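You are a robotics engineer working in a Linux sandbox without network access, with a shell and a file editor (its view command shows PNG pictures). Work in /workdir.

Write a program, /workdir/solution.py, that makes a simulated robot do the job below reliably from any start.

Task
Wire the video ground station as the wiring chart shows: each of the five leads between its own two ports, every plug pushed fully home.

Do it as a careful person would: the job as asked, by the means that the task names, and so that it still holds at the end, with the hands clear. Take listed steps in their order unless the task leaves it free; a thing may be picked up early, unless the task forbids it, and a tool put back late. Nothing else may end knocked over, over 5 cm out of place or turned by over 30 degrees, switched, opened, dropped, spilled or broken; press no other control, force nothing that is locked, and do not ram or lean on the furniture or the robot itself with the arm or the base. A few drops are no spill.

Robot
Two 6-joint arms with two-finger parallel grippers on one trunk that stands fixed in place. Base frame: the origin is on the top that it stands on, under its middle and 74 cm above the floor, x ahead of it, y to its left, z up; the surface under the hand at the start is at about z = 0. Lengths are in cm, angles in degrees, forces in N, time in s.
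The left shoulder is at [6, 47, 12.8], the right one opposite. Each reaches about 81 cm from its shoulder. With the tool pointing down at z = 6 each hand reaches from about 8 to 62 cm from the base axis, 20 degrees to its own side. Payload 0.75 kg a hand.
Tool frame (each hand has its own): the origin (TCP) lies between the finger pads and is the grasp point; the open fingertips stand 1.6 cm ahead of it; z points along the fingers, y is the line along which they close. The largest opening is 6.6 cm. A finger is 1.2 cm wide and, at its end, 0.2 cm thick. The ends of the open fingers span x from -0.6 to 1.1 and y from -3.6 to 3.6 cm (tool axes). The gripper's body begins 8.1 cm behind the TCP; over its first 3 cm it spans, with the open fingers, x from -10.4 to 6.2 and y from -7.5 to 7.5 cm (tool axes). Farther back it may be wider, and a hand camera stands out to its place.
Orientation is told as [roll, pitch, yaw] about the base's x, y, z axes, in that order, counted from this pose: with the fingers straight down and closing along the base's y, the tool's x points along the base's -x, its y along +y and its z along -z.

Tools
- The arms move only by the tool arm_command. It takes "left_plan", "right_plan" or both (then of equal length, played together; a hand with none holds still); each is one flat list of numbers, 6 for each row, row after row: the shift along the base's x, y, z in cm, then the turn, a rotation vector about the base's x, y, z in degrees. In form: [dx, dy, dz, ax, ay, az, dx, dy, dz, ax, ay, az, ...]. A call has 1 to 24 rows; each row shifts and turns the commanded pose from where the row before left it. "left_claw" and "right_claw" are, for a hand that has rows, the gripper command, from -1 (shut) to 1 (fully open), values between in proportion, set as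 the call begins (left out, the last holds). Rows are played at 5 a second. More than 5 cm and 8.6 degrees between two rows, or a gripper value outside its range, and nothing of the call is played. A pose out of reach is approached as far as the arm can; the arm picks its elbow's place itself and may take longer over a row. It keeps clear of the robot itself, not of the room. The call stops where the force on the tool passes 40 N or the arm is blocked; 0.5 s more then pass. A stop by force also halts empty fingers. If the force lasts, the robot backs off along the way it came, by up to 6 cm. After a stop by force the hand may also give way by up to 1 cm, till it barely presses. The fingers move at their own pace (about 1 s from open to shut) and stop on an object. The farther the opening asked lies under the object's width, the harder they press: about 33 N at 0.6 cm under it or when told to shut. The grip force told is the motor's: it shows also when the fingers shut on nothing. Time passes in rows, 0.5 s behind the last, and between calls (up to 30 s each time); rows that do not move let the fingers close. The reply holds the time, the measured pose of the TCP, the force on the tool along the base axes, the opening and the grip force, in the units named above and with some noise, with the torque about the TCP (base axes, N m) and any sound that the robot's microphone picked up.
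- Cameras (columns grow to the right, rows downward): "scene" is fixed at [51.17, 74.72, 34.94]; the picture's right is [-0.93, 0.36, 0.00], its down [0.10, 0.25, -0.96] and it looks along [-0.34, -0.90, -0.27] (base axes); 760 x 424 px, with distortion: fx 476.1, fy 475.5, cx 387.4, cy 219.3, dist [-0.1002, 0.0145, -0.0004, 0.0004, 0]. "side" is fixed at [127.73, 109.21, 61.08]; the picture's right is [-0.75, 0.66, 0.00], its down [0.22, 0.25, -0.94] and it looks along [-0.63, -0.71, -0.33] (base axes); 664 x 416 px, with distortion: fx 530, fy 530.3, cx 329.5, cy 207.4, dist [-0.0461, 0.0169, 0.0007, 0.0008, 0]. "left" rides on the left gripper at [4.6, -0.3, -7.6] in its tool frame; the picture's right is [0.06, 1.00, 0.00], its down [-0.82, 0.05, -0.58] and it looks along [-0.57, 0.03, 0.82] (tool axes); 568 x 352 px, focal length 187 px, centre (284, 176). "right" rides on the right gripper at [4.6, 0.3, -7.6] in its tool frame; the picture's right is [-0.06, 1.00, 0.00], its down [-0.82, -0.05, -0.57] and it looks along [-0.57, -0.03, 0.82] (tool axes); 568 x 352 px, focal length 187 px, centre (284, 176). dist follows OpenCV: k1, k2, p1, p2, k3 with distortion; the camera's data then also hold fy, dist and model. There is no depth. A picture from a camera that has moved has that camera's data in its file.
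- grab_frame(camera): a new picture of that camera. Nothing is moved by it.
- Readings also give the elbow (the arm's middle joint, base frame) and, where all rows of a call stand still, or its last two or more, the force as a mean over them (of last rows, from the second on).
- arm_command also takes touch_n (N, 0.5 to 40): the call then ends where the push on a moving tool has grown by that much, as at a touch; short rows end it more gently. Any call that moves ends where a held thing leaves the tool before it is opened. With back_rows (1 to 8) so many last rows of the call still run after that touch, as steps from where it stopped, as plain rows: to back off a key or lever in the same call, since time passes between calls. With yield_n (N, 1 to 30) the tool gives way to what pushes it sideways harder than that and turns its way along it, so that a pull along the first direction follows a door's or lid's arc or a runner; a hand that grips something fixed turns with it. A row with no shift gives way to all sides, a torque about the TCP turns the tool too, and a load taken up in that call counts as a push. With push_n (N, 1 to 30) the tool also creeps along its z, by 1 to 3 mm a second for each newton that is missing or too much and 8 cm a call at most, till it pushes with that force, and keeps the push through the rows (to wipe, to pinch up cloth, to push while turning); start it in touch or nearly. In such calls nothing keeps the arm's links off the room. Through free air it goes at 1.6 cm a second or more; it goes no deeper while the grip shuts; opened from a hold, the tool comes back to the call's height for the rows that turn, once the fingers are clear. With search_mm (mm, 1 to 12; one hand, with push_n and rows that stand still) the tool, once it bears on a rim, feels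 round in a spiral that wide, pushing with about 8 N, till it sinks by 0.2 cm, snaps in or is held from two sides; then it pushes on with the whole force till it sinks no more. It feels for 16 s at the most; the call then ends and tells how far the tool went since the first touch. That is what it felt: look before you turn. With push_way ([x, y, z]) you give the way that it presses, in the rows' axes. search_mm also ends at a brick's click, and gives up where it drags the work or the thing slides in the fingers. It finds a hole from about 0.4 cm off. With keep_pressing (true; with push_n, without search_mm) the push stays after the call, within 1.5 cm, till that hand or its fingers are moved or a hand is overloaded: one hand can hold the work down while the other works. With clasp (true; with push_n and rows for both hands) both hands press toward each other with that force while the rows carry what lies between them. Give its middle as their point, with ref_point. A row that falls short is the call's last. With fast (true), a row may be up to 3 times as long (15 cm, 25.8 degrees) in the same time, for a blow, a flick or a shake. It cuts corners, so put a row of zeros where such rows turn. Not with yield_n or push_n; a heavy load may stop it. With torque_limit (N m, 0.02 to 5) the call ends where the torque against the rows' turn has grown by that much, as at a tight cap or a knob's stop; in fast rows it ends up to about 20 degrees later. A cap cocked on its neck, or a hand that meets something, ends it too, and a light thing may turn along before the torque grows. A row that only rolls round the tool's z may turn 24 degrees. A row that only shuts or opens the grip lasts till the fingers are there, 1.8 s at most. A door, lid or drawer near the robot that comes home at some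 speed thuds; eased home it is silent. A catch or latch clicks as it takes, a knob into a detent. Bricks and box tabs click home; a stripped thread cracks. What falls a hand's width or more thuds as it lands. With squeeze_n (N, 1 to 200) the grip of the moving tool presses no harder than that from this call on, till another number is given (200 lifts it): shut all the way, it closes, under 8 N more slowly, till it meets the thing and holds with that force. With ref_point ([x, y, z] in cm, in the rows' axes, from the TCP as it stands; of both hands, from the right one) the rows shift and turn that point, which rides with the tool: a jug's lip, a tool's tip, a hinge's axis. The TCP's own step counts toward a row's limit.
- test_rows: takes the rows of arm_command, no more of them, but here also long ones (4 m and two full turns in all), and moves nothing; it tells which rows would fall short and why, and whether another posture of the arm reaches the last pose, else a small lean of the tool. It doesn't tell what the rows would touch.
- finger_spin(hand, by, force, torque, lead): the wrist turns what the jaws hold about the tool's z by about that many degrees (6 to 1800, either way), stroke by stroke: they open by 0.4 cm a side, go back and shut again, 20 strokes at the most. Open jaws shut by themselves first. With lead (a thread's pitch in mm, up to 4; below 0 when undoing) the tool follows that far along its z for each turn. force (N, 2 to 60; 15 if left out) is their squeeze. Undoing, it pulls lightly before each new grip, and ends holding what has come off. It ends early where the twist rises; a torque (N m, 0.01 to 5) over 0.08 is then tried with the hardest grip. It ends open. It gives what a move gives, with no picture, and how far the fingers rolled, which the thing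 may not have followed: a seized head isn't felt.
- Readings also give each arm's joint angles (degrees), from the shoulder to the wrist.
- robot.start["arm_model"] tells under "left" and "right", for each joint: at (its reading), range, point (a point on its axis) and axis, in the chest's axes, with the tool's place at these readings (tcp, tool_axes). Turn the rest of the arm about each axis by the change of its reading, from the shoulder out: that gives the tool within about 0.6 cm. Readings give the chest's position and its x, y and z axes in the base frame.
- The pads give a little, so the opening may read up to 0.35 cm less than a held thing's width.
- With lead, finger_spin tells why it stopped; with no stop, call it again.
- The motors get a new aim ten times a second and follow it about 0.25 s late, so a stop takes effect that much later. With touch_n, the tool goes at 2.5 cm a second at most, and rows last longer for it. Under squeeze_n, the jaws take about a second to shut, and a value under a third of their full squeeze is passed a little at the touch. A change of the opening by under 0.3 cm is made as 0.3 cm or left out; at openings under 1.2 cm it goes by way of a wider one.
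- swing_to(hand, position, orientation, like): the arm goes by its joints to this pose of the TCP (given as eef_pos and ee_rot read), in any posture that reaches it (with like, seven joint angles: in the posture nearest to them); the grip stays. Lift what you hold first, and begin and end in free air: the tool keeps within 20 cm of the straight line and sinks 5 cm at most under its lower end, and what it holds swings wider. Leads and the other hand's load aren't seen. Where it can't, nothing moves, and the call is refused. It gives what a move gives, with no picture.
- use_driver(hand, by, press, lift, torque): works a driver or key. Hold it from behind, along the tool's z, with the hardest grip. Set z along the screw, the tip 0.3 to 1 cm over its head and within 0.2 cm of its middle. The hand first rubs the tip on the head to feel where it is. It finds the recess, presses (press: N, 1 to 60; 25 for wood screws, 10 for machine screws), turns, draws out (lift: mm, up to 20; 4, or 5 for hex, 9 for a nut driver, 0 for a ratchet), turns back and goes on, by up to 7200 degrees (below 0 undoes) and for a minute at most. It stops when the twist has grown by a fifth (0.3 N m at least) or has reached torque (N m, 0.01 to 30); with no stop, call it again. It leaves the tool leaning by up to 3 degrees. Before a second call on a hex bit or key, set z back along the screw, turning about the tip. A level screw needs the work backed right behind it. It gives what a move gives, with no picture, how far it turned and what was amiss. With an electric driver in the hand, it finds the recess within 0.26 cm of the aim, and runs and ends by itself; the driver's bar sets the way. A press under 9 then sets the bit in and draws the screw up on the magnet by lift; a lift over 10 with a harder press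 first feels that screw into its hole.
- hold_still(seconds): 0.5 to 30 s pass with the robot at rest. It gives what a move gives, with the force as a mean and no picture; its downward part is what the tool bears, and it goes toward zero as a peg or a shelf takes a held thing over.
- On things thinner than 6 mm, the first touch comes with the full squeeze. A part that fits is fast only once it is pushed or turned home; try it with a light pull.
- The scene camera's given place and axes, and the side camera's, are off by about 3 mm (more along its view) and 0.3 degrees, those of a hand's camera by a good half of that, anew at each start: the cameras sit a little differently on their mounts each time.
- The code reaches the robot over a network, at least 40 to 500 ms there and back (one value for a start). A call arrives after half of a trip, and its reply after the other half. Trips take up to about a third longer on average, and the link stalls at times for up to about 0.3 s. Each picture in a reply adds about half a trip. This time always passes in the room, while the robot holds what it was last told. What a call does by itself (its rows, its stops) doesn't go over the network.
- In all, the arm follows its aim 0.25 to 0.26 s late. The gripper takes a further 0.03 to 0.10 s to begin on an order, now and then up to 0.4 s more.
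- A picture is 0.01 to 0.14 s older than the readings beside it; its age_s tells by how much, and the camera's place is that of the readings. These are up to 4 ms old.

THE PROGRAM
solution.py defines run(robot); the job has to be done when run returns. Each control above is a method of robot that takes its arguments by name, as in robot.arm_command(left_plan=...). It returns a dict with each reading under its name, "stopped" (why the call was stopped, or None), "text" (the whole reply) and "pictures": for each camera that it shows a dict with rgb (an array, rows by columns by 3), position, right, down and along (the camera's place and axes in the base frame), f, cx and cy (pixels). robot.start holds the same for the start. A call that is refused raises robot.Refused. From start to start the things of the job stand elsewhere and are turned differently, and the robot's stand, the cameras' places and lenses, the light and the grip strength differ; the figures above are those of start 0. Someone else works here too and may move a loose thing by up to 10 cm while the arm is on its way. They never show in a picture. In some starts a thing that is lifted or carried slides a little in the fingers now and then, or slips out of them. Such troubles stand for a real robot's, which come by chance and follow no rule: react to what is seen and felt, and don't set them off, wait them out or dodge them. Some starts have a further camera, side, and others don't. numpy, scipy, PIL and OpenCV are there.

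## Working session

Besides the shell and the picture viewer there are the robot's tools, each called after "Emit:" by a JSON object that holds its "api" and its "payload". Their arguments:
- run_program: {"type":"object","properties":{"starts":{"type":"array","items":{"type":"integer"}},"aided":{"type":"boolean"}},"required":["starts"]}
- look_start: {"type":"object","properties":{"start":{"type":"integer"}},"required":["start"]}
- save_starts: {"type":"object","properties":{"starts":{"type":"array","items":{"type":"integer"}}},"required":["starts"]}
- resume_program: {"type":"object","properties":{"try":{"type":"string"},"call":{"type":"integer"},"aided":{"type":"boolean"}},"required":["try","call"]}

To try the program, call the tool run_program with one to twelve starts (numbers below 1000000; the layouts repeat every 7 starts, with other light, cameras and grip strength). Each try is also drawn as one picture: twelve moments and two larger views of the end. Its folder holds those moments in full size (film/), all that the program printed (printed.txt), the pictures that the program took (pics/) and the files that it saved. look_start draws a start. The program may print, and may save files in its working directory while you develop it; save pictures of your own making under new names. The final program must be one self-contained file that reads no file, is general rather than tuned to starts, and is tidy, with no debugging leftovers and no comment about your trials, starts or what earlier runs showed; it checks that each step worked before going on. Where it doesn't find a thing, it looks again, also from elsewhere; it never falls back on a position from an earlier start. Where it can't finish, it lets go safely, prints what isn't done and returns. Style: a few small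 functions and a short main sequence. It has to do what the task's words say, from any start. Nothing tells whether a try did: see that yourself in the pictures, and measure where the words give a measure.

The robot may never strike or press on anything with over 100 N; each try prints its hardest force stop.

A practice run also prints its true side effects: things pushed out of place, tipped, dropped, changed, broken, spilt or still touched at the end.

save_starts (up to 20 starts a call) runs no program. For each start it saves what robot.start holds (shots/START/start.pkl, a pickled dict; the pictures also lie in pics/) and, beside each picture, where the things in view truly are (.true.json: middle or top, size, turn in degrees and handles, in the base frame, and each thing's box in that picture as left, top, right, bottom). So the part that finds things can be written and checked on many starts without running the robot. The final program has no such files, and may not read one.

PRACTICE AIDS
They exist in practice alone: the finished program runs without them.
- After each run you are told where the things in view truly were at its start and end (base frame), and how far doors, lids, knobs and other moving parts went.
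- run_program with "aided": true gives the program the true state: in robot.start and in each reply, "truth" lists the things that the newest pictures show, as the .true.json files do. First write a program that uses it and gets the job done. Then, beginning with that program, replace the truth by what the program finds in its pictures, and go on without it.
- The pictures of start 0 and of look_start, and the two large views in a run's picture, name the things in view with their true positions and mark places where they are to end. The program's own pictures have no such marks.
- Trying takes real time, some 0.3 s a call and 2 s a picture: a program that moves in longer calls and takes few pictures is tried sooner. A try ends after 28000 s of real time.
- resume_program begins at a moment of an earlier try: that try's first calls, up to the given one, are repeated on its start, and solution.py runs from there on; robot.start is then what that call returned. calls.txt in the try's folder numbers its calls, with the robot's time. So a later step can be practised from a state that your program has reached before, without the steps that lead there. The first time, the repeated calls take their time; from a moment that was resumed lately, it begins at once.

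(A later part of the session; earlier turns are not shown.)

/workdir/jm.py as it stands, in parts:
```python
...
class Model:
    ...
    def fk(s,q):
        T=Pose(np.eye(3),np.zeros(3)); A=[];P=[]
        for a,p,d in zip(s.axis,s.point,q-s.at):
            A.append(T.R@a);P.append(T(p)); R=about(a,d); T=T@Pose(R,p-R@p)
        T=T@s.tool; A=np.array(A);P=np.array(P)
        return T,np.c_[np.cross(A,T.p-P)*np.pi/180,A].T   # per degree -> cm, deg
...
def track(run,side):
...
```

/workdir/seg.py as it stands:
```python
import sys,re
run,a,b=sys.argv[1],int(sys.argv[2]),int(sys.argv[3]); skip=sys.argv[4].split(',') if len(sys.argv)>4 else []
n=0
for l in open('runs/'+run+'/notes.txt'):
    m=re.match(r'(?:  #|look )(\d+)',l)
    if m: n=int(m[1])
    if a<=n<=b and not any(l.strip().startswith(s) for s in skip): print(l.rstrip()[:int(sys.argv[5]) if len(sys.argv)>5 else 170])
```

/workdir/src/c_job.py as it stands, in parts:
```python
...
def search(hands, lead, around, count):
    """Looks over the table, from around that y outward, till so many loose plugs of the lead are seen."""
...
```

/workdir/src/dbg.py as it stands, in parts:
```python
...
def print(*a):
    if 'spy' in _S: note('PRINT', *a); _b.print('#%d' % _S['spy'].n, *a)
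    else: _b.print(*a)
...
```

```bash
cd /workdir && python seg.py 007_start1 400 492 'cand' 200
```

```text
  #400 t=527 r 2x [-0.29  0.05  0.05 -0.02  0.19  0.37] p=[14.94, -7.63, 3.86] r=[0.2, -25.1, -176.2] F=[5.1, 5.3, -3.9] o=1.66 w=-127.2
lean [ 0.04  0.08 -0.08] [-0.13  0.29 -0.02] [ 1.3  0.1 -4.1]
  #401 t=528 r 2x [-0.29  0.05  0.04 -0.13  0.29  0.02] p=[14.89, -7.63, 3.87] r=[0.2, -25.1, -176.2] F=[7.7, 7.3, -4.6] o=1.66 w=-127.2
lean [ 0.09  0.08 -0.07] [-0.13  0.29 -0.02] [ 3.9  2.1 -4.8]
  #402 t=529 r 2x [-0.29  0.05  0.03 -0.13  0.29  0.02] p=[14.86, -7.63, 3.87] r=[0.4, -25.1, -176.6] F=[7.0, 4.3, -6.0] o=1.66 w=-126.7
lean [ 0.12  0.07 -0.07] [ 0.07  0.29 -0.32] [ 3.2 -0.9 -6.2]
  #403 t=530 r 2x [-0.29  0.05  0.03  0.07  0.29  0.32] p=[14.85, -7.63, 3.87] r=[0.4, -25.1, -176.7] F=[7.7, 4.5, -9.2] o=1.66 w=-126.6
lean [ 0.13  0.07 -0.07] [ 0.08  0.29 -0.42] [ 3.9 -0.7 -9.4]
  #404 t=531 r 2x [-0.29  0.05  0.03  0.08  0.29  0.42] p=[14.85, -7.62, 3.88] r=[0.2, -25.1, -176.3] F=[8.2, 3.6, -8.1] o=1.66 w=-127.0
lean [ 0.13  0.07 -0.06] [-0.12  0.29 -0.11] [ 4.4 -1.6 -8.3]
  #405 t=532 r 2x [-0.29  0.04  0.02 -0.12  0.29  0.11] p=[14.84, -7.62, 3.88] r=[0.2, -25.1, -176.3] F=[9.5, 5.0, -9.3] o=1.66 w=-127.0
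lean [ 0.14  0.07 -0.06] [-0.12  0.29 -0.11] [ 5.7 -0.2 -9.5]
  #406 t=533 r 2x [-0.29  0.04  0.02 -0.12  0.29  0.11] p=[14.82, -7.62, 3.86] r=[0.4, -25.2, -176.6] F=[8.8, 3.3, -8.8] o=1.66 w=-126.8
lean [ 0.16  0.06 -0.07] [ 0.07  0.19 -0.32] [ 5.  -1.9 -9. ]
  #407 t=534 r 2x [-0.29  0.04  0.04  0.07  0.19  0.32] p=[14.76, -7.63, 3.86] r=[0.3, -25.4, -176.6] F=[11.8, 6.4, -10.2] o=1.66 w=-126.8
lean [ 0.23  0.07 -0.06] [-0.02 -0.01 -0.36] [  8.    1.2 -10.4]
  #408 t=536 r 2x [-0.3   0.05  0.04 -0.02 -0.01  0.36] p=[14.75, -7.63, 3.87] r=[0.3, -25.4, -176.6] F=[13.0, 4.2, -9.5] o=1.66 w=-126.8
lean [ 0.24  0.07 -0.05] [-0.02 -0.01 -0.36] [ 9.2 -1.  -9.7]
  #409 t=537 r 2x [-0.3   0.05  0.03 -0.02 -0.01  0.36] p=[14.74, -7.63, 3.87] r=[0.4, -25.4, -176.7] F=[11.9, 2.5, -10.8] o=1.66 w=-126.7
lean [ 0.25  0.07 -0.05] [ 0.08 -0.01 -0.42] [  8.1  -2.7 -11. ]
  #410 t=538 r 2x [-0.3   0.05  0.03  0.08 -0.01  0.42] p=[14.7, -7.63, 3.88] r=[0.5, -25.4, -176.9] F=[14.1, 4.8, -11.2] o=1.66 w=-126.5
lean [ 0.29  0.06 -0.05] [ 0.18 -0.01 -0.57] [ 10.3  -0.4 -11.4]
  #411 t=539 r 2x [-0.3   0.05  0.02  0.18 -0.01  0.57] p=[14.69, -7.63, 3.89] r=[0.5, -25.4, -176.9] F=[15.2, 4.0, -11.3] o=1.66 w=-126.4
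lean [ 0.3   0.06 -0.04] [ 0.18 -0.01 -0.57] [ 11.4  -1.2 -11.5]
  #412 t=540 r 2x [-0.3   0.05  0.01  0.18 -0.01  0.57] p=[14.66, -7.61, 3.89] r=[0.3, -25.3, -176.2] F=[17.4, 7.2, -9.2] o=1.66 w=-127.0
lean [ 0.33  0.07 -0.04] [-0.04  0.09  0.03] [13.6  2.  -9.4]
  #413 t=541 r 2x [-0.3   0.03  0.01 -0.04  0.09 -0.03] p=[14.66, -7.61, 3.89] r=[0.2, -25.3, -176.2] F=[19.5, 7.7, -7.7] o=1.66 w=-127.0
lean [ 0.33  0.06 -0.04] [-0.13  0.09 -0.01] [15.7  2.5 -7.9]
  #414 t=542 r 2x [-0.3   0.03  0.01 -0.13  0.09  0.01] p=[14.65, -7.6, 3.89] r=[0.2, -25.3, -176.3] F=[20.2, 7.1, -7.8] o=1.66 w=-126.9
lean [ 0.34  0.05 -0.04] [-0.12  0.09 -0.11] [16.4  1.9 -8. ]
  #415 t=543 r 2x [-0.3   0.02  0.01 -0.12  0.09  0.11] p=[14.6, -7.6, 3.87] r=[0.4, -25.3, -176.6] F=[20.3, 2.9, -10.4] o=1.66 w=-126.5
lean [ 0.39  0.04 -0.06] [ 0.07  0.09 -0.32] [ 16.5  -2.3 -10.6]
  #416 t=544 r 2x [-0.3   0.02  0.03  0.07  0.09  0.32] p=[14.2, -7.55, 3.9] r=[0.5, -25.3, -176.1] F=[21.8, 3.7, -5.5] o=1.66 w=-126.5 ['heard: snap']
lean [ 0.79  0.02 -0.03] [0.12 0.09 0.23] [18.  -1.5 -5.7]
  #417 t=546 r 6x [ 4.96 -0.89 -0.59 -0.47 -2.15 -5.22] p=[14.19, -7.62, 3.95] r=[0.4, -25.3, -176.1] F=[2.6, 6.8, -3.6] o=1.66 w=-126.5
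look 418 (998, 1954) tcp [13.86 -6.67  5.  ] twist [-0.    3.93 -4.06] off [-0.16  0.88  1.01]
find_tip [0.88 0.88 0.88 0.88 0.88] [-0.03 -0.01 -0.02] [-0.16  0.25 -0.44] [13.32 -6.4   3.62] hd 180.1 pitch 0.2 TRUE d=[-0.11 -0.03  0.02] yaw 180.0 pitch 0
depth [0.96 0.02 0.04]
  #419 t=548 r 2x [0. 0. 0. 0. 0. 0.] p=[14.17, -7.65, 3.97] r=[0.5, -25.3, -176.1] F=[0.6, 1.7, -2.3] o=2.85 w=-126.5
  #420 t=550 r 4x [0.5 0.  3.5 0.  0.  0. ] p=[14.33, -7.79, 6.82] r=[1.4, -26.0, -176.3] F=[-1.2, 0.8, -4.5] o=2.85 w=-124.7
  #421 t=551 r 2x [ 0.71  0.52  0.25  1.11 -4.93 -0.28] p=[15.21, -7.32, 7.16] r=[0.5, -21.0, -176.3] F=[1.6, 2.1, -3.1] o=2.85 w=-122.5
look 422 (1056, 2434) tcp [14.81 -6.52  8.16] twist [ 0.09  3.97 -3.83] off [-0.25  0.71  0.96]
at_port 1.00 [0.03 0.01 0.02] [13.34 -6.4   3.6 ] hd 180.3 pitch -0.0 TRUE d=[-0.08 -0.03 -0.  ] yaw 180.0 pitch 0
  #423 t=553 r 2x [0. 0. 0. 0. 0. 0.] p=[15.2, -7.31, 7.22] r=[0.4, -20.9, -176.3] F=[0.7, 0.9, -3.3] o=6.56 w=-122.5
  #424 t=555 r 8x [ 6.02 -7.4   3.82  0.15 -9.87 -0.02] p=[21.16, -14.03, 11.51] r=[-0.1, -11.0, -176.2] F=[2.5, 5.7, -0.9] o=6.56 w=-126.5
look 425 (1705, 2931) tcp [ 20.61 -13.31  12.2 ] twist [ 0.76  3.88 -3.85] off [-0.4   0.65  0.69]
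JOB red hub 12 V [ 17.12 -11.35   0.67] hd 183.9 pitch 0.0 TRUE d=[-0.06  0.02  0.07] yaw 184.0 pitch 0
test left [ 17.39 -11.34   1.94] left hand would fall short: row 1, 2 (row 1: the arm would meet the other arm; short by 5.8 cm and 4.0 degrees; no clear posture reaches the last pose from here; it do
test right [ 17.39 -11.34   1.94] every row is in reach
  #428 t=558 r 6x [-3.49  1.96 -5.2  -1.17  5.07  4.07] p=[17.86, -12.45, 7.22] r=[0.0, -15.3, -171.9] F=[0.9, 1.0, 3.1] o=6.56 w=-129.3
look 429 (1585, 2649) tcp [ 17.36 -11.62   8.01] twist [ 0.36  3.85 -4.19] off [-0.32  0.73  0.76]
refit 0.88 [ 17.16 -11.36   0.69] hd 184.2 pitch -3.1 TRUE d=[-0.02  0.01  0.09] yaw 184.0 pitch 0
test left [ 17.41 -11.34   1.94] left hand would fall short: row 1, 2 (row 1: the arm would meet the other arm; short by 11.1 cm and 7.0 degrees; no clear posture reaches the last pose from here; it d
test right [ 17.41 -11.34   1.94] every row is in reach
  #432 t=560 r 2x [0. 0. 0. 0. 0. 0.] p=[17.82, -12.47, 7.17] r=[0.0, -15.4, -171.9] F=[0.5, 0.2, 2.0] o=2.5 w=-129.4
  #433 t=562 r 3x [-0.09  0.39 -2.99 -1.5  10.74  0.2 ] p=[17.51, -12.26, 3.9] r=[0.3, -26.3, -171.9] F=[-3.5, -5.8, 1.1] o=2.5 w=-136.7
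look 434 (1276, 2102) tcp [ 17.17 -11.21   4.86] twist [ 0.33  3.79 -4.22] off [-0.21  0.96  0.91]
refit 0.83 [ 17.2  -11.36   0.71] hd 184.1 pitch -1.7 TRUE d=[0.02 0.01 0.11] yaw 184.0 pitch 0
  #435 t=563 r 1x [ 0.27 -0.13 -1.32 -0.49 -0.1   0.13] p=[17.71, -12.25, 2.72] r=[0.7, -26.6, -171.9] F=[-1.4, -2.1, 2.0] o=2.5 w=-137.4
look 436 (958, 1768) tcp [ 17.38 -11.19   3.66] twist [ 0.31  3.69 -4.31] off [-0.23  0.99  0.91]
refit 0.88 [ 17.18 -11.37   0.69] hd 184.2 pitch -2.3 TRUE d=[0.   0.   0.09] yaw 184.0 pitch 0
  #437 t=565 r 4x [ 0.04 -0.16 -1.32 -0.09 -0.21  0.11] p=[17.96, -12.25, 1.46] r=[0.4, -26.1, -171.6] F=[0.2, 1.8, 3.1] o=2.5 w=-138.5
  #438 t=566 r 1x [ 0.    0.   -0.12  0.    0.    0.  ] p=[18.02, -12.29, 1.37] r=[0.5, -26.2, -171.7] F=[0.3, -0.1, 3.0] o=2.5 w=-138.6
  #439 t=567 r 1x [ 0.    0.   -0.12  0.    0.    0.  ] p=[18.03, -12.31, 1.31] r=[0.4, -26.2, -171.7] F=[0.2, 0.5, 3.1] o=2.5 w=-138.6
  #440 t=568 r 1x [ 0.    0.   -0.12  0.    0.    0.  ] p=[18.01, -12.34, 1.23] r=[0.4, -26.1, -171.7] F=[0.3, 1.7, 2.2] o=2.5 w=-138.7
  #441 t=569 r 1x [ 0.    0.   -0.12  0.    0.    0.  ] p=[18.0, -12.36, 1.07] r=[0.4, -26.1, -171.7] F=[0.2, 0.2, 2.4] o=2.5 w=-138.8
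  #442 t=570 r 1x [ 0.    0.   -0.12  0.    0.    0.  ] p=[18.0, -12.38, 0.99] r=[0.4, -26.2, -171.7] F=[0.7, 0.1, 4.6] o=2.5 w=-138.8
  #443 t=571 r 1x [ 0.    0.   -0.12  0.    0.    0.  ] p=[18.0, -12.37, 0.99] r=[0.4, -26.2, -171.8] F=[0.3, -1.3, 7.8] o=2.5 w=-138.8
  #444 t=572 r 1x [0.  0.  0.1 0.  0.  0. ] p=[18.0, -12.37, 0.99] r=[0.4, -26.2, -171.9] F=[-0.1, -1.9, 7.7] o=2.5 w=-138.8
bottom [ 0.35 -0.03 -0.04  0.36 -0.14 -0.23]
  #445 t=573 r 2x [0. 0. 0. 0. 0. 0.] p=[18.06, -12.52, 0.99] r=[0.9, -26.3, -172.4] F=[0.0, -1.9, 7.1] o=1.15 w=-138.4
look 446 (606, 1215) tcp [ 17.7  -11.42   1.91] twist [ 0.25  3.18 -4.43] off [-0.2   1.    0.87]
refit 0.62 [ 17.22 -11.18   0.69] hd 183.1 pitch -0.4 TRUE d=[ 0.04 -0.01  0.09] yaw 183.0 pitch 0
held [ 17.18 -11.18   0.67] hd 182.9 pitch -0.1 TRUE d=[ 0.01 -0.    0.07] yaw 183.0 pitch 0
  #447 t=577 r 17x [ 0.17 13.66  2.91  0.   -0.13 -2.93] p=[18.45, 1.14, 3.6] r=[0.9, -26.0, -175.1] F=[0.7, 0.5, 2.4] o=1.15 w=-122.5
look 448 (1174, 2195) tcp [18.28  1.92  4.76] twist [ 0.07  4.1  -3.2 ] off [-0.03  0.7   1.17]
find_tip [0.67 0.67 0.67 0.67 0.67] [ 0.05  0.   -0.02] [-0.   -0.61  0.22] [17.75  2.16  3.52] hd 181.5 pitch -0.8 TRUE d=[-0.02 -0.06  0.02] yaw 182.0 pitch 0
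  #449 t=580 r 8x [-2.9   0.32  0.06  0.25 -0.77 -1.52] p=[15.42, 1.35, 2.26] r=[2.1, -25.7, -177.1] F=[4.8, 10.9, -2.6] o=1.15 w=-119.1
  #450 t=583 r 10x [-0.02  0.19  1.4   1.48 -0.44 -0.12] p=[15.59, 1.56, 3.68] r=[0.7, -25.3, -176.4] F=[3.9, 10.7, -1.8] o=1.15 w=-119.2
look 451 (911, 2026) tcp [15.43  2.33  4.88] twist [-0.08  4.21 -3.32] off [-0.02  0.69  1.18]
find_tip [0.64 0.64 0.64 0.64 0.65] [-0.01 -0.    0.03] [ 0.01 -0.42  0.06] [14.92  2.59  3.63] hd 180.0 pitch -0.2 TRUE d=[-0.05 -0.04  0.03] yaw 180.0 pitch 0
  #452 t=586 r 8x [-0.06 -0.09 -0.05  0.35 -0.2   0.04] p=[15.58, 1.41, 3.54] r=[0.7, -24.9, -176.4] F=[3.7, 10.4, -1.5] o=1.15 w=-119.3
  #453 t=588 r 8x [-0.19  0.14  0.11  0.36  0.24 -0.01] p=[15.29, 1.64, 3.53] r=[0.0, -25.0, -176.0] F=[4.4, 9.8, -2.0] o=1.15 w=-119.4
  #454 t=590 r 9x [ 0.1  -0.09  0.12 -0.28  0.14 -0.07] p=[15.46, 1.59, 3.93] r=[0.2, -25.3, -176.3] F=[3.8, 9.7, -0.9] o=1.15 w=-119.1
  #455 t=593 r 8x [-0.07 -0.04 -0.28 -0.08 -0.16  0.13] p=[15.57, 1.42, 3.65] r=[0.3, -25.1, -176.2] F=[4.4, 9.8, -0.9] o=1.15 w=-119.6
  #456 t=595 r 8x [-0.18  0.13 -0.   -0.    0.04 -0.02] p=[15.4, 1.62, 3.85] r=[0.0, -25.0, -176.0] F=[3.1, 7.5, -1.0] o=1.15 w=-119.3
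  #457 t=598 r 9x [-0.01 -0.07 -0.2  -0.28  0.14 -0.07] p=[15.3, 1.75, 4.03] r=[-0.1, -25.0, -176.0] F=[3.4, 5.2, 0.3] o=1.15 w=-119.1
  #458 t=600 r 9x [ 0.09 -0.2  -0.38 -0.37  0.14 -0.02] p=[15.4, 1.35, 3.29] r=[0.4, -25.2, -176.2] F=[3.2, 8.7, -1.0] o=1.15 w=-119.7
  #459 t=603 r 9x [-0.01  0.2   0.36  0.09 -0.06 -0.07] p=[15.41, 1.76, 4.01] r=[0.2, -24.9, -176.4] F=[3.2, 6.3, 0.1] o=1.15 w=-118.7
lean [-0.52 -0.22  0.35] [-0.08  0.24 -0.23] [0. 0. 0.]
  #460 t=604 r 2x [-0.29 -0.18 -0.33 -0.08  0.24  0.23] p=[15.14, 1.54, 3.6] r=[0.6, -25.5, -176.7] F=[2.6, 6.6, 0.3] o=1.15 w=-118.8
lean [-0.24 -0.   -0.03] [ 0.3  -0.36 -0.33] [-0.6  0.3  0.2]
  #461 t=605 r 2x [-0.31  0.01  0.02  0.3  -0.36  0.33] p=[15.01, 1.54, 3.39] r=[0.5, -25.2, -176.6] F=[4.5, 8.8, -0.7] o=1.15 w=-118.9
lean [-0.12 -0.   -0.25] [ 0.2  -0.06 -0.28] [ 1.3  2.5 -0.8]
  #462 t=606 r 2x [-0.3   0.01  0.23  0.2  -0.06  0.28] p=[14.99, 1.45, 3.37] r=[0.4, -25.1, -176.3] F=[3.7, 9.0, -2.8] o=1.15 w=-119.2
lean [-0.1   0.1  -0.28] [ 0.09  0.04 -0.03] [ 0.5  2.7 -2.9]
  #463 t=607 r 2x [-0.3   0.07  0.25  0.09  0.04  0.03] p=[14.9, 1.45, 3.53] r=[0.3, -25.2, -176.1] F=[6.0, 9.2, -1.1] o=1.15 w=-119.2
lean [-0.01  0.11 -0.11] [-0.01 -0.06  0.12] [ 2.8  2.9 -1.2]
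  #464 t=608 r 2x [-0.3   0.07  0.09 -0.01 -0.06 -0.12] p=[14.95, 1.46, 3.64] r=[0.3, -25.1, -176.5] F=[5.6, 7.5, -3.9] o=1.15 w=-118.9
lean [-0.06  0.08 -0.01] [ 0.02  0.04 -0.28] [ 2.4  1.2 -4. ]
  #465 t=609 r 2x [-0.3   0.06 -0.    0.02  0.04  0.28] p=[14.88, 1.48, 3.62] r=[0.4, -25.1, -176.6] F=[7.1, 9.5, -1.6] o=1.15 w=-118.7
lean [ 0.01  0.06 -0.03] [ 0.11  0.04 -0.33] [ 3.9  3.2 -1.7]
  #466 t=610 r 2x [-0.3   0.04 -0.    0.11  0.04  0.33] p=[14.86, 1.48, 3.62] r=[0.4, -25.0, -176.6] F=[6.3, 5.1, -0.6] o=1.15 w=-118.7
lean [ 0.03  0.06 -0.03] [ 0.11  0.14 -0.33] [ 3.1 -1.2 -0.7]
  #467 t=611 r 2x [-0.3   0.04 -0.    0.11  0.14  0.33] p=[14.83, 1.49, 3.63] r=[0.0, -24.8, -176.2] F=[7.9, 8.5, -1.0] o=1.15 w=-119.0
lean [ 0.05  0.05 -0.03] [-0.27  0.34 -0.13] [ 4.7  2.2 -1.1]
  #468 t=612 r 2x [-0.29  0.03 -0.01 -0.27  0.34  0.13] p=[14.77, 1.45, 3.62] r=[-0.1, -24.8, -176.5] F=[9.5, 10.0, -1.4] o=1.15 w=-118.9
lean [ 0.11  0.07 -0.04] [-0.33  0.34 -0.48] [ 6.3  3.7 -1.5]
  #469 t=614 r 2x [-0.29  0.07 -0.   -0.33  0.34  0.48] p=[14.75, 1.45, 3.62] r=[-0.1, -24.8, -176.5] F=[6.2, 1.0, -6.6] o=1.15 w=-118.8
lean [ 0.13  0.07 -0.04] [-0.33  0.34 -0.48] [ 3.  -5.3 -6.7]
  #470 t=615 r 2x [-0.29  0.07 -0.   -0.33  0.34  0.48] p=[14.74, 1.44, 3.79] r=[0.3, -24.7, -176.7] F=[3.9, -5.2, -7.1] o=1.15 w=-118.4
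lean [0.14 0.09 0.12] [ 0.03  0.44 -0.48] [  0.7 -11.5  -7.2]
  #471 t=616 r 2x [-0.29  0.08 -0.11  0.03  0.44  0.48] p=[14.74, 1.45, 3.8] r=[0.3, -24.8, -176.4] F=[4.2, -5.8, -7.1] o=1.15 w=-118.6
lean [0.14 0.09 0.14] [ 0.01  0.34 -0.18] [  1.  -12.1  -7.2]
  #472 t=617 r 2x [-0.29  0.07 -0.12  0.01  0.34  0.18] p=[14.73, 1.49, 3.76] r=[0.4, -25.1, -176.0] F=[5.6, -8.2, -5.3] o=1.15 w=-119.0
lean [0.16 0.07 0.11] [0.07 0.04 0.27] [  2.4 -14.5  -5.4]
  #473 t=618 r 2x [-0.3   0.03 -0.08  0.07  0.04 -0.27] p=[14.67, 1.48, 3.73] r=[0.4, -25.2, -176.0] F=[8.7, -1.8, -4.1] o=1.15 w=-119.0
lean [0.23 0.08 0.09] [ 0.07 -0.06  0.27] [ 5.5 -8.1 -4.2]
  #474 t=619 r 2x [-0.3   0.04 -0.05  0.07 -0.06 -0.27] p=[14.6, 1.48, 3.72] r=[0.4, -25.4, -176.1] F=[10.8, 0.1, 1.4] o=1.15 w=-119.0
lean [0.3  0.08 0.09] [ 0.08 -0.26  0.17] [ 7.6 -6.2  1.3]
  #475 t=620 r 2x [-0.31  0.04 -0.04  0.08 -0.26 -0.17] p=[14.58, 1.48, 3.71] r=[0.2, -25.4, -176.2] F=[13.6, 1.9, 5.2] o=1.12 w=-119.0
lean [0.32 0.07 0.08] [-0.09 -0.26 -0.03] [10.4 -4.4  5.1]
  #476 t=621 r 2x [-0.31  0.04 -0.03 -0.09 -0.26  0.03] p=[14.57, 1.47, 3.71] r=[0.3, -25.3, -176.7] F=[13.6, 0.5, 6.4] o=1.12 w=-118.6
lean [0.32 0.06 0.07] [ 0.03 -0.16 -0.48] [10.4 -5.8  6.3]
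  #477 t=622 r 2x [-0.3   0.05 -0.03  0.03 -0.16  0.48] p=[14.57, 1.46, 3.71] r=[0.3, -25.2, -176.8] F=[12.1, -2.9, 3.6] o=1.12 w=-118.4
lean [0.32 0.06 0.07] [ 0.04 -0.06 -0.58] [ 8.9 -9.2  3.5]
  #478 t=623 r 2x [-0.3   0.06 -0.03  0.04 -0.06  0.58] p=[14.57, 1.47, 3.71] r=[0.3, -25.1, -176.9] F=[14.7, -0.8, 5.0] o=1.12 w=-118.3
lean [0.32 0.05 0.06] [ 0.05  0.04 -0.68] [11.5 -7.1  4.9]
  #479 t=624 r 2x [-0.3   0.05 -0.03  0.05  0.04  0.68] p=[14.53, 1.51, 3.72] r=[0.1, -25.1, -176.3] F=[12.5, -4.3, 1.8] o=1.12 w=-118.7
lean [0.36 0.03 0.07] [-0.17  0.04 -0.18] [  9.3 -10.6   1.7]
  #480 t=625 r 2x [-0.3   0.01 -0.04 -0.17  0.04  0.18] p=[14.52, 1.52, 3.74] r=[0.3, -24.8, -176.4] F=[10.7, -12.4, 3.1] o=1.12 w=-118.5
lean [0.36 0.02 0.08] [ 0.01  0.34 -0.18] [  7.5 -18.7   3. ]
  #481 t=626 r 2x [-0.29  0.01 -0.06  0.01  0.34  0.18] p=[14.5, 1.54, 3.74] r=[0.2, -24.7, -176.2] F=[15.6, -2.3, 7.2] o=1.12 w=-118.6
lean [0.38 0.01 0.07] [-0.09  0.44 -0.03] [12.4 -8.6  7.1]
  #482 t=628 r 2x [-0.29  0.   -0.06 -0.09  0.44  0.03] p=[14.49, 1.54, 3.73] r=[0.2, -24.7, -176.2] F=[16.0, -5.7, 5.1] o=1.12 w=-118.6
lean [0.39 0.01 0.06] [-0.09  0.44 -0.03] [ 12.8 -12.    5. ]
  #483 t=629 r 2x [-0.29  0.   -0.05 -0.09  0.44  0.03] p=[14.1, 1.53, 3.69] r=[0.2, -25.2, -176.0] F=[14.8, -7.9, 6.7] o=1.15 w=-118.7 ['heard: snap']
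lean [0.79 0.03 0.05] [-0.1  -0.06  0.17] [ 11.6 -14.2   6.6]
  #484 t=630 r 2x [-0.3  -0.01 -0.01 -0.1  -0.06 -0.17] p=[14.1, 1.52, 3.69] r=[0.3, -25.2, -176.2] F=[15.2, -8.7, 4.4] o=1.15 w=-118.5
lean [0.79 0.03 0.05] [-0.   -0.06  0.02] [ 12.  -15.    4.3]
  #485 t=631 r 2x [-0.3  -0.   -0.01 -0.   -0.06 -0.02] p=[14.1, 1.52, 3.69] r=[0.4, -25.2, -176.5] F=[16.4, -8.7, 5.1] o=1.15 w=-118.2
lean [0.79 0.02 0.05] [ 0.11 -0.06 -0.23] [ 13.2 -15.    5. ]
  #486 t=632 r 2x [-0.3   0.01 -0.01  0.11 -0.06  0.23] p=[14.1, 1.51, 3.68] r=[0.6, -25.2, -176.9] F=[20.2, -2.7, 7.1] o=1.15 w=-117.8
lean [0.79 0.02 0.04] [ 0.31 -0.06 -0.53] [17. -9.  7.]
  #487 t=633 r 2x [-0.3   0.02 -0.    0.31 -0.06  0.53] p=[14.04, 1.46, 3.71] r=[0.5, -25.1, -177.0] F=[-2.8, -5.3, -1.9] o=1.15 w=-117.8 ['stopped in row 2 (right hand): the arm was blocked; the comm
lean [0.85 0.06 0.06] [ 0.23  0.04 -0.68] [ -6.  -11.6  -2. ]
look 488 (926, 2081) tcp [13.87  2.23  4.92] twist [-0.17  4.28 -3.39] off [-0.03  0.7   1.19]
find_tip [0.56 0.55 0.57 0.56 0.56] [-0.05  0.02  0.02] [-0.    0.1   0.59] [13.37  2.49  3.67] hd 179.2 pitch -0.0 TRUE d=[-0.   -0.03  0.07] yaw 180.0 pitch 1
depth [ 1.   -0.02  0.09]
  #489 t=635 r 2x [0. 0. 0. 0. 0. 0.] p=[14.05, 1.47, 3.73] r=[0.5, -25.1, -177.0] F=[-3.2, -6.5, -0.9] o=2.43 w=-117.8
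  #490 t=637 r 4x [0.5 0.  3.5 0.  0.  0. ] p=[14.36, 1.38, 6.05] r=[1.9, -25.8, -177.4] F=[-0.2, 0.6, -3.9] o=2.43 w=-116.2
  #491 t=640 r 14x [ 13.67 -38.08  14.76   1.75 -30.1    0.29] p=[28.27, -35.9, 22.54] r=[-0.4, 4.4, -176.2] F=[3.1, 1.6, 3.2] o=2.43 w=-156.1
  #492 t=645 l 19x [-11.72 -33.46 -15.02   1.27  25.11  -0.12] p=[15.85, 2.58, 8.4] r=[-1.7, -27.2, -179.6] F=[-3.1, 7.8, -1.0] o=2.85 w=-118.0
```

```bash
cd /workdir && cat > jm5.py <<'E'
exec(open('jm.py').read().split("if __name__")[0])
import sys
M,O=track(sys.argv[1],sys.argv[2]); a,b=int(sys.argv[3]),int(sys.argv[4]); prev=None
for o in O:
    qc=o['q']+o['e']
    if a<=o['n']<=b and prev is not None: print(o['n'],'%2d'%len(o['rows']),'dqc',qc-prev[0],'dq',o['q']-prev[1],'e',o['e'])
    prev=(qc,o['q'])
    if o['n']==a: print(o['q']); print(M.fk(o['q'])[1])
E
python jm5.py 007_start1 right 447 470; python jm5.py 007_start4 left 930 955
```

```text
447 17 dqc [  6.81  18.12 -39.38   1.14  16.47  16.39] dq [  6.7  18.5 -39.4   1.1  16.2  15.9] e [ 0.24  0.02 -0.18  0.27 -0.38 -0.32]
[  66.7   43.4   64.1   22.3   86.6 -122.5]
[[-0.84 -0.06 -0.19 -0.28 -0.14 -0.  ]
 [ 0.22 -0.15 -0.43  0.16 -0.31  0.  ]
 [ 0.   -0.86 -0.42  0.13  0.09  0.  ]
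 [ 0.   -0.92 -0.92  0.38 -0.8  -0.44]
 [ 0.    0.4   0.4   0.88  0.47 -0.05]
 [ 1.    0.    0.   -0.3   0.36 -0.9 ]]
449  8 dqc [ 3.2  -2.61  4.37  0.5  -3.92  3.38] dq [ 3.3 -0.9  4.2  0.5 -4.1  3.4] e [ 0.14 -1.69 -0.01  0.26 -0.2  -0.35]
450 10 dqc [ 0.08 -1.69  0.27  0.17 -0.11  0.08] dq [-0.1 -1.4 -0.3  0.1  0.5 -0.1] e [ 0.33 -1.98  0.56  0.33 -0.81 -0.17]
452  8 dqc [ 0.07 -0.5   0.85 -0.01 -0.8  -0.33] dq [ 0.1 -0.4  0.8 -0.3 -0.7 -0.1] e [ 0.3  -2.08  0.61  0.62 -0.91 -0.4 ]
453  8 dqc [ 0.05 -0.11  0.03  0.37 -0.16  0.06] dq [ 0.2 -0.1  0.2  0.4 -0.6 -0.1] e [ 0.15 -2.1   0.44  0.59 -0.48 -0.24]
454  9 dqc [-0.08  0.03 -0.3  -0.05  0.52  0.18] dq [-0.2 -0.1 -0.6  0.1  0.9  0.3] e [ 0.27 -1.97  0.73  0.44 -0.86 -0.36]
455  8 dqc [ 0.12  0.13  0.38 -0.12 -0.37 -0.28] dq [-0.1  0.   0.6 -0.2 -0.4 -0.5] e [ 0.49 -1.84  0.51  0.53 -0.83 -0.14]
456  8 dqc [ 0.17  0.2  -0.31  0.02  0.09  0.36] dq [ 0.2  0.  -0.4  0.   0.1  0.3] e [ 0.46 -1.64  0.6   0.55 -0.84 -0.08]
457  9 dqc [ 0.03  0.21  0.04 -0.02  0.02 -0.02] dq [ 0.2  0.  -0.4  0.   0.2  0.2] e [ 0.29 -1.43  1.04  0.53 -1.02 -0.3 ]
458  9 dqc [-0.22  0.13  0.51 -0.   -0.23 -0.25] dq [-0.3  0.1  1.3  0.  -0.8 -0.6] e [ 0.36 -1.41  0.25  0.53 -0.45  0.05]
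459  9 dqc [ 0.09  0.06 -0.8   0.03  0.61  0.44] dq [ 0.2  0.  -1.5 -0.1  1.   1. ] e [ 0.26 -1.34  0.95  0.65 -0.84 -0.51]
460  2 dqc [ 0.14 -0.21  1.12  0.27 -0.74 -0.37] dq [ 0.   0.   1.   0.5 -0.5 -0.1] e [ 0.39 -1.55  1.06  0.43 -1.08 -0.78]
461  2 dqc [ 0.51 -0.32  0.51 -0.22 -0.56 -0.16] dq [ 0.3  0.   0.4 -0.2 -0.6 -0.1] e [ 0.6  -1.87  1.17  0.41 -1.04 -0.84]
462  2 dqc [ 0.31 -0.31  0.2   0.01  0.01  0.01] dq [ 0.  -0.1  0.3 -0.1 -0.1 -0.3] e [ 0.91 -2.08  1.07  0.52 -0.93 -0.52]
463  2 dqc [ 0.26 -0.41  0.11  0.11 -0.08  0.38] dq [ 0.  -0.3  0.1  0.1  0.   0. ] e [ 1.16 -2.19  1.07  0.53 -1.01 -0.14]
464  2 dqc [ 0.4  -0.18  0.03 -0.06 -0.06  0.39] dq [ 0.  -0.2  0.  -0.1  0.   0.3] e [ 1.56 -2.18  1.1   0.57 -1.07 -0.05]
465  2 dqc [ 0.35 -0.03  0.14  0.06 -0.14  0.06] dq [ 0.1  0.   0.1  0.  -0.1  0.2] e [ 1.81 -2.21  1.14  0.63 -1.11 -0.19]
466  2 dqc [ 0.27 -0.02  0.08  0.16 -0.06 -0.16] dq [0. 0. 0. 0. 0. 0.] e [ 2.08 -2.23  1.22  0.79 -1.17 -0.35]
467  2 dqc [ 0.32 -0.1   0.15  0.11 -0.06 -0.1 ] dq [ 0.1 -0.3  0.4 -0.1 -0.4 -0.3] e [ 2.3  -2.03  0.97  1.   -0.83 -0.15]
468  2 dqc [ 0.23  0.25 -0.22  0.31  0.36  0.11] dq [ 0.  -0.2  0.5  0.2 -0.4  0.1] e [ 2.53 -1.57  0.25  1.11 -0.07 -0.15]
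469  2 dqc [ 0.26  0.43 -0.66  0.14  0.71  0.11] dq [0.  0.  0.  0.  0.  0.1] e [ 2.78 -1.15 -0.41  1.26  0.64 -0.14]
470  2 dqc [ 0.29  0.4  -0.64  0.2   0.63 -0.02] dq [ 0.1  0.  -0.4 -0.2  0.5  0.4] e [ 2.97 -0.74 -0.65  1.66  0.77 -0.56]
930  1 dqc [-0.03  0.16  0.02 -0.01 -0.17 -0.11] dq [ 0.   0.2  0.   0.  -0.2 -0.1] e [ 0.01  0.9  -1.58  0.46  0.51 -0.86]
[  50.4   30.8   91.5   34.9   68.5 -121.2]
[[-0.71 -0.11 -0.37 -0.14 -0.27  0.  ]
 [-0.35  0.14  0.44 -0.25  0.21 -0.  ]
 [-0.   -0.77 -0.41  0.16  0.08 -0.  ]
 [ 0.    0.77  0.77 -0.54  0.44  0.47]
 [ 0.    0.64  0.64  0.65  0.76  0.26]
 [-1.    0.    0.    0.53 -0.48  0.84]]
931  1 dqc [ 0.04  0.05  0.03 -0.01 -0.08  0.03] dq [ 0.   0.1  0.1  0.1 -0.1 -0.1] e [ 0.05  0.85 -1.65  0.35  0.53 -0.73]
932  1 dqc [-0.06  0.1   0.05  0.03 -0.14 -0.11] dq [-0.1  0.   0.   0.1  0.   0. ] e [ 0.09  0.95 -1.6   0.28  0.39 -0.84]
933  1 dqc [-0.02  0.31 -0.06  0.    0.   -0.14] dq [-0.1  0.1  0.1  0.2 -0.1  0. ] e [ 0.17  1.16 -1.76  0.08  0.49 -0.98]
934  1 dqc [ 0.03 -0.13 -0.03 -0.02  0.06  0.15] dq [0.  0.  0.  0.1 0.  0. ] e [ 0.2   1.03 -1.79 -0.04  0.55 -0.83]
935  2 dqc [-0.02 -0.08  0.03  0.09  0.   -0.11] dq [-0.1 -0.1  0.1  0.   0.3  0. ] e [ 0.29  1.05 -1.85  0.05  0.25 -0.94]
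937 16 dqc [ 14.39  16.51 -36.67  -4.44  21.15   4.43] dq [ 14.8  15.9 -34.5  -4.6  19.6   3.7] e [-0.13  1.66 -4.03  0.21  1.8  -0.21]
939  7 dqc [ 2.47 -3.25  4.9   0.88 -2.57  0.2 ] dq [ 2.4 -1.   3.8  0.4 -1.9  0.2] e [-0.06 -0.6  -2.93  0.69  1.13 -0.21]
940  9 dqc [-0.14 -2.18  1.19  0.58 -0.61 -0.38] dq [-0.1 -2.1  1.   0.7 -0.4 -0.6] e [-0.1  -0.67 -2.74  0.57  0.93  0.01]
942  7 dqc [ 0.19  0.06 -0.37 -0.26  0.14  0.9 ] dq [ 0.1 -0.4  0.3 -0.2 -0.3  0.8] e [-0.   -0.21 -3.41  0.52  1.37  0.11]
943  8 dqc [-0.02  0.23 -0.09  0.08  0.27 -0.28] dq [ 0.2  0.  -0.3  0.   0.3  0.1] e [-0.22  0.02 -3.19  0.59  1.33 -0.27]
944  8 dqc [-0.32  0.2   0.27  0.19 -0.03 -0.39] dq [-0.3  0.   0.5  0.1 -0.3 -0.4] e [-0.25  0.22 -3.43  0.69  1.61 -0.26]
945  2 dqc [ 0.34 -0.14  0.27  0.06 -0.04  0.18] dq [ 0.2 -0.1  0.1  0.   0.   0.2] e [-0.11  0.18 -3.26  0.74  1.56 -0.28]
946  2 dqc [ 0.32 -0.08  0.32  0.07 -0.14 -0.04] dq [ 0.4  0.   0.5  0.3 -0.3 -0.2] e [-0.18  0.1  -3.44  0.51  1.73 -0.12]
947  2 dqc [ 0.34 -0.38  0.58 -0.11 -0.46  0.37] dq [0.  0.  0.  0.  0.  0.4] e [ 0.15 -0.28 -2.86  0.41  1.27 -0.15]
948  2 dqc [ 0.35 -0.42  0.66 -0.1  -0.57 -0.1 ] dq [ 0.  -0.3  0.5  0.  -0.5  0. ] e [ 0.5  -0.4  -2.7   0.31  1.2  -0.25]
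949  2 dqc [ 0.36 -0.06 -0.02 -0.1   0.08 -0.06] dq [ 0.  -0.3  0.5 -0.1 -0.4  0. ] e [ 0.86 -0.17 -3.22  0.3   1.68 -0.3 ]
950  2 dqc [ 0.25  0.12 -0.39  0.05  0.43 -0.11] dq [ 0.  -0.1 -0.3 -0.3  0.7  0. ] e [ 1.11  0.06 -3.31  0.65  1.41 -0.41]
951  2 dqc [ 0.32  0.12 -0.03  0.32 -0.34 -0.01] dq [ 0.1  0.  -0.1 -0.1  0.   0.1] e [ 1.34  0.17 -3.23  1.07  1.07 -0.52]
952  2 dqc [ 0.24  0.1   0.1   0.34 -0.27 -0.07] dq [ 0.   0.   0.   0.   0.  -0.4] e [ 1.58  0.27 -3.13  1.42  0.8  -0.19]
953  2 dqc [ 0.18  0.04  0.25  0.42 -0.4   0.25] dq [ 0.3  0.   0.2  0.6 -1.   0.2] e [ 1.47  0.32 -3.08  1.24  1.4  -0.14]
954  2 dqc [ 0.3  -0.12  0.29 -0.11  0.43  0.35] dq [ 0.  -0.2  0.5  0.4 -0.2  0.3] e [ 1.77  0.4  -3.29  0.73  2.03 -0.09]
955  2 dqc [ 0.35  0.15 -0.25 -0.41  0.67  0.03] dq [ 0.   0.   0.  -0.1  0.   0.8] e [ 2.12  0.55 -3.54  0.42  2.71 -0.86]
```

```bash
cd /workdir && cat > snaps.py <<'E'
import re,sys
for run in sys.argv[1:]:
    L=open('runs/'+run+'/notes.txt').read().split('\n'); job=''; last=''
    for i,l in enumerate(L):
        if l.startswith('JOB'): job=' '.join(l.split()[1:4])
        if 'heard' in l:
            nxt=[x for x in L[i:i+60] if x.startswith('depth')][:1]
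            print(run,job,l.split()[0],re.search(r"heard[^']*",l)[0],'|',L[i-1][:75],'|',L[i+1][:25],'|',nxt)
E
python snaps.py 007_start0 007_start1 007_start3 007_start4 | cut -c1-220; python - <<'E'
import pickle
L=pickle.load(open('/workdir/runs/007_start1/log.pkl','rb'))
print(L[415][2].keys()); print(L[415][2]['text']); print(L[486][2]['text']); print(L[486][2]['stopped'])
E
```

```text
007_start0 red monitor 12 #1505 heard: snap | lean [ 0.81  0.06 -0.09] [ 0.08  0.2  -0.43] [ 11.6 -16.5   5.8] | lean [ 1.25  0.04 -0.11]  | ['depth [1.13 0.01 0.18]']
007_start0 red hub 12 #1844 heard: snap | lean [ 0.45 -0.11 -0.04] [-0.2   0.37  0.65] [11.5 16.1 -2.1] | lean [ 0.81 -0.12 -0.04]  | ['depth [ 0.94  0.05 -0.01]']
007_start0 blue recorder OUT #2431 heard: snap | lean [ 0.55  0.07 -0.09] [-0.01  0.12 -0.59] [ 15.8 -23.6   5.6] | lean [ 1.04  0.03 -0.08]  | ['depth [ 1.03 -0.03  0.03]']
007_start0 blue monitor VIDEO #3027 heard: snap | lean [ 0.59  0.14 -0.06] [ 0.05  0.35 -0.16] [ 17.2 -16.2   7. ] | lean [ 1.03  0.13 -0.08]  | ['depth [ 0.94 -0.05 -0.04]']
007_start0 yellow recorder IN #3093 heard: snap | lean [ 0.84 -0.09 -0.1 ] [ 0.01  0.32 -0.04] [14.6  8.8  4.4] | lean [ 1.24 -0.09 -0.11]  | ['depth [1.42 0.05 0.03]']
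007_start0 yellow receiver VIDEO #3148 heard: snap | lean [ 0.74 -0.1   0.03] [0.15 0.21 0.32] [10.3  9.7 -2.2] | lean [ 1.11 -0.14  0.04]  | ['depth [1.37 0.02 0.13]']
007_start0 green hub 9 #3211 heard: snap | lean [ 0.51 -0.03  0.04] [-0.2  -0.39  0.25] [14.7  1.1  4. ] | lean [ 0.86 -0.03  0.03]  | ['depth [1.   0.08 0.05]']
007_start0 green receiver 9 #3269 heard: snap | lean [ 0.45 -0.08 -0.05] [-0.08  0.06  0.4 ] [12.2  1.  -6.9] | lean [ 0.81 -0.07 -0.04]  | ['depth [1.03 0.02 0.05]']
007_start1 white hub 5 #352 heard: snap | lean [ 0.47 -0.1   0.07] [ 0.16  0.05 -0.17] [11.2 21.1  8.3] | lean [ 0.83 -0.07  0.02]  | ['depth [0.87 0.   0.05]']
007_start1 white recorder 5 #416 heard: snap | lean [ 0.39  0.04 -0.06] [ 0.07  0.09 -0.32] [ 16.5  -2.3 -10.6] | lean [ 0.79  0.02 -0.03]  | ['depth [0.96 0.02 0.04]']
007_start1 red hub 12 #483 heard: snap | lean [0.39 0.01 0.06] [-0.09  0.44 -0.03] [ 12.8 -12.    5. ] | lean [0.79 0.03 0.05] [-0 | ['depth [ 1.   -0.02  0.09]']
007_start1 red monitor 12 #535 heard: snap | lean [0.48 0.03 0.01] [-0.06  0.06 -0.22] [14.1 -5.5  2.4] | lean [ 0.89  0.03 -0.  ]  | ['depth [ 1.04 -0.02  0.04]']
007_start1 blue recorder OUT #592 heard: snap | lean [ 0.42  0.03 -0.01] [-0.07  0.36 -0.1 ] [ 9.8 -7.5 -4.8] | lean [ 0.8   0.06 -0.03]  | ['depth [0.97 0.01 0.02]']
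007_start1 blue monitor VIDEO #647 heard: snap | lean [ 0.37  0.08 -0.01] [-0.11  0.24 -0.33] [15.  -9.   3.1] | lean [ 0.78  0.05 -0.01]  | ['depth [ 0.97 -0.01  0.01]']
007_start1 green hub 9 #1241 heard: snap | lean [ 0.51 -0.08  0.03] [0.01 0.   0.13] [12.8  1.9  0.2] | lean [ 0.91 -0.07  0.01]  | ['depth [ 1.   -0.09  0.02]']
007_start1 green receiver 9 #1295 heard: snap | lean [ 0.49 -0.11 -0.04] [-0.11  0.12  0.05] [14.3  9.1  8. ] | lean [ 0.88 -0.13 -0.08]  | ['depth [ 0.93 -0.02  0.12]']
007_start1 green receiver 9 #1402 heard: snap | lean [0.68 0.03 0.04] [-0.02  0.04 -0.12] [15.2 -5.7  2.4] | lean [1.04 0.04 0.01] [ 0 | ['depth [1.24 0.   0.15]']
007_start1 green receiver 9 #1411 heard: pop |   #1410 t=1923 r 12x [ 1.72  0.02 -0.01 -0.17 -0.51  0.36] p=[14.08, -3.4,  |   #1412 t=1928 r 7x [-1.9 | []
007_start1 green receiver 9 #1444 heard: snap | lean [ 0.67  0.03 -0.03] [ 0.11  0.15 -0.32] [ 16.4 -10.3   1.8] | lean [ 1.05  0.03 -0.04]  | ['depth [ 1.23 -0.01  0.14]']
007_start1 green receiver 9 #1459 heard: pop |   #1458 t=1998 r 11x [ 1.27 -0.    0.07  0.43 -0.49 -1.82] p=[14.35, -3.35, | look 1460 (779, 2029) tcp | []
007_start3 blue recorder OUT #1219 heard: snap | lean [ 0.41 -0.28  0.03] [-0.02  0.03 -0.69] [10.5 -8.2  4.8] | lean [ 0.86 -0.26  0.  ]  | ['depth [0.9  0.02 0.22]']
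007_start3 blue monitor VIDEO #1342 heard: snap | lean [ 0.74 -0.12  0.08] [-0.17 -0.11  0.03] [18.2 12.7 -3.4] | lean [ 0.96 -0.12  0.06]  | ['depth [ 0.97  0.03 -0.09]']
007_start3 green hub 9 #1994 heard: snap | lean [ 0.81  0.01 -0.06] [-0.23 -0.02  0.64] [14.9 -1.9 -0.6] | lean [ 1.23 -0.   -0.05]  | ['depth [0.98 0.03 0.1 ]']
007_start3 green receiver 9 #2043 heard: snap | lean [ 0.74 -0.05 -0.01] [-0.02 -0.02  0.24] [15.9  9.2  6.9] | lean [ 1.14 -0.05 -0.02]  | ['depth [1.15 0.03 0.05]']
007_start3 red monitor 12 #2580 heard: snap | lean [ 0.4  -0.21  0.1 ] [-0.31  0.21 -0.83] [13.4 11.1  0.3] | lean [ 0.81 -0.21  0.08]  | ['depth [ 0.79 -0.04  0.14]']
007_start3 red monitor 12 #2591 heard: pop | find_tip [0.56 0.56 0.52 0.5  0.57] [-0.56  0.03  0.15] [-0.01  2.39 -0.09] |   #2592 t=3102 r 7x [-0.5 | ['depth [ 0.92 -0.02  0.1 ]']
007_start3 red monitor 12 #2613 heard: snap | lean [ 0.16 -0.2   0.03] [-0.26  0.14 -0.51] [22.5 17.6  6.3] | lean [ 0.94 -0.21  0.04]  | ['depth [ 0.92 -0.02  0.1 ]']
007_start4 red hub 12 #491 heard: snap | lean [0.75 0.   0.06] [ 0.03  0.23 -0.31] [  6.7 -14.   -4.2] | lean [1.14 0.03 0.05] [0. | ['depth [ 1.04  0.03 -0.05]']
007_start4 red monitor 12 #550 heard: snap | lean [ 0.66 -0.02  0.01] [-0.04 -0.04 -0.2 ] [12.4 -2.6 -0.8] | lean [ 1.04 -0.02  0.03]  | ['depth [ 0.96 -0.01  0.07]']
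007_start4 blue recorder OUT #611 heard: snap | lean [0.71 0.03 0.03] [-0.24  0.23 -0.05] [20.5 -5.6 -2. ] | lean [1.17 0.03 0.13] [-0 | ['depth [1.03 0.02 0.11]']
007_start4 blue monitor VIDEO #653 heard: snap | lean [ 0.63 -0.02  0.01] [ 0.23 -0.11 -0.66] [16.4  0.3  0.5] | lean [ 1.02 -0.   -0.  ]  | ['depth [0.94 0.01 0.01]']
007_start4 yellow receiver VIDEO #1152 heard: snap | lean [1.01 0.18 0.07] [0.41 0.24 0.45] [ 14.2 -11.7   1.6] | lean [1.42 0.14 0.08] [ 0 | ['depth [ 1.36 -0.01  0.05]']
007_start4 green hub 9 #1948 heard: snap | lean [ 0.83  0.12 -0.08] [0.06 0.24 0.53] [ 17.6 -16.6 -10.8] | lean [ 1.28  0.14 -0.01]  | ['depth [ 1.08  0.02 -0.26]']
007_start4 green receiver 9 #1997 heard: snap | lean [ 0.76  0.12 -0.01] [ 0.34  0.14 -0.05] [13.4 -8.1 -3.4] | lean [ 1.19  0.1  -0.01]  | ['depth [ 1.08 -0.05 -0.04]']
007_start4 yellow recorder IN #2344 heard: snap | lean [ 1.06  0.02 -0.06] [ 0.04  0.05 -0.18] [14.  -8.6  5.1] | lean [ 1.45 -0.01 -0.09]  | ['depth [ 1.35 -0.    0.15]']
dict_keys(['stopped', 'text', 't', 'left_eef_pos', 'left_ee_rot', 'left_contact_force', 'left_torque', 'left_opening', 'left_grasp_force', 'left_joint angles', 'left_elbow', 'right_eef_pos', 'right_ee_rot', 'right_contact_force', 'right_torque', 'right_opening', 'right_grasp_force', 'right_joint angles', 'right_elbow', "right joints allow a turn about the tool's z of", 'chest position', 'chest axes', 'heard', 'stops so far', 'truth'])
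t: 544.3
left_eef_pos: [27.6, 35.57, 23.87]
left_ee_rot: [0.2, -2.8, 179.7]
left_contact_force: [-0.1, 0.3, -0.3]
left_torque: [-0.05, 0.01, 0.03]
left_opening: 2.85
left_grasp_force: 0.0
left_joint angles: [26.7, -20.1, 0.0, 108.6, 1.5, 93.9, -153.6]
left_elbow: [1.81, 49.11, 43.01]
right_eef_pos: [14.2, -7.55, 3.9]
right_ee_rot: [0.5, -25.3, -176.1]
right_contact_force: [21.8, 3.7, -5.5]
right_torque: [-0.03, -0.11, -0.01]
right_opening: 1.66
right_grasp_force: 33.0
right_joint angles: [67.4, 24.6, 0.0, 96.8, 23.4, 72.4, -126.5]
right_elbow: [12.9, -30.5, 37.61]
right joints allow a turn about the tool's z of: [300.0, -40.0]
chest position: [0.0, 0.0, 12.81]
chest axes: [[1.0, 0.0, 0.0], [0.0, 1.0, 0.0], [0.0, 0.0, 1.0]]
heard: snap
stops so far: 5
t: 633.3
left_eef_pos: [27.59, 35.58, 23.85]
left_ee_rot: [0.3, -2.8, 179.7]
left_contact_force: [0.1, 0.1, 0.0]
left_torque: [-0.01, 0.01, 0.01]
left_opening: 2.85
left_grasp_force: 0.0
left_joint angles: [26.7, -20.1, 0.0, 108.7, 1.5, 93.8, -153.6]
left_elbow: [1.81, 49.11, 43.01]
right_eef_pos: [14.04, 1.46, 3.71]
right_ee_rot: [0.5, -25.1, -177.0]
right_contact_force: [-2.8, -5.3, -1.9]
right_torque: [0.17, -0.13, -0.09]
right_opening: 1.15
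right_grasp_force: 33.0
right_joint angles: [71.4, 39.3, 0.0, 71.0, 23.3, 80.7, -117.8]
right_elbow: [13.49, -24.61, 32.2]
right joints allow a turn about the tool's z of: [290.0, -50.0]
chest position: [-0.01, 0.0, 12.81]
chest axes: [[1.0, 0.0, 0.0], [0.0, 1.0, 0.0], [0.0, 0.0, 1.0]]
stops so far: 6
stopped in row 2 (right hand): the arm was blocked; the commanded pose is now the measured one
stopped in row 2 (right hand): the arm was blocked; the commanded pose is now the measured one
```

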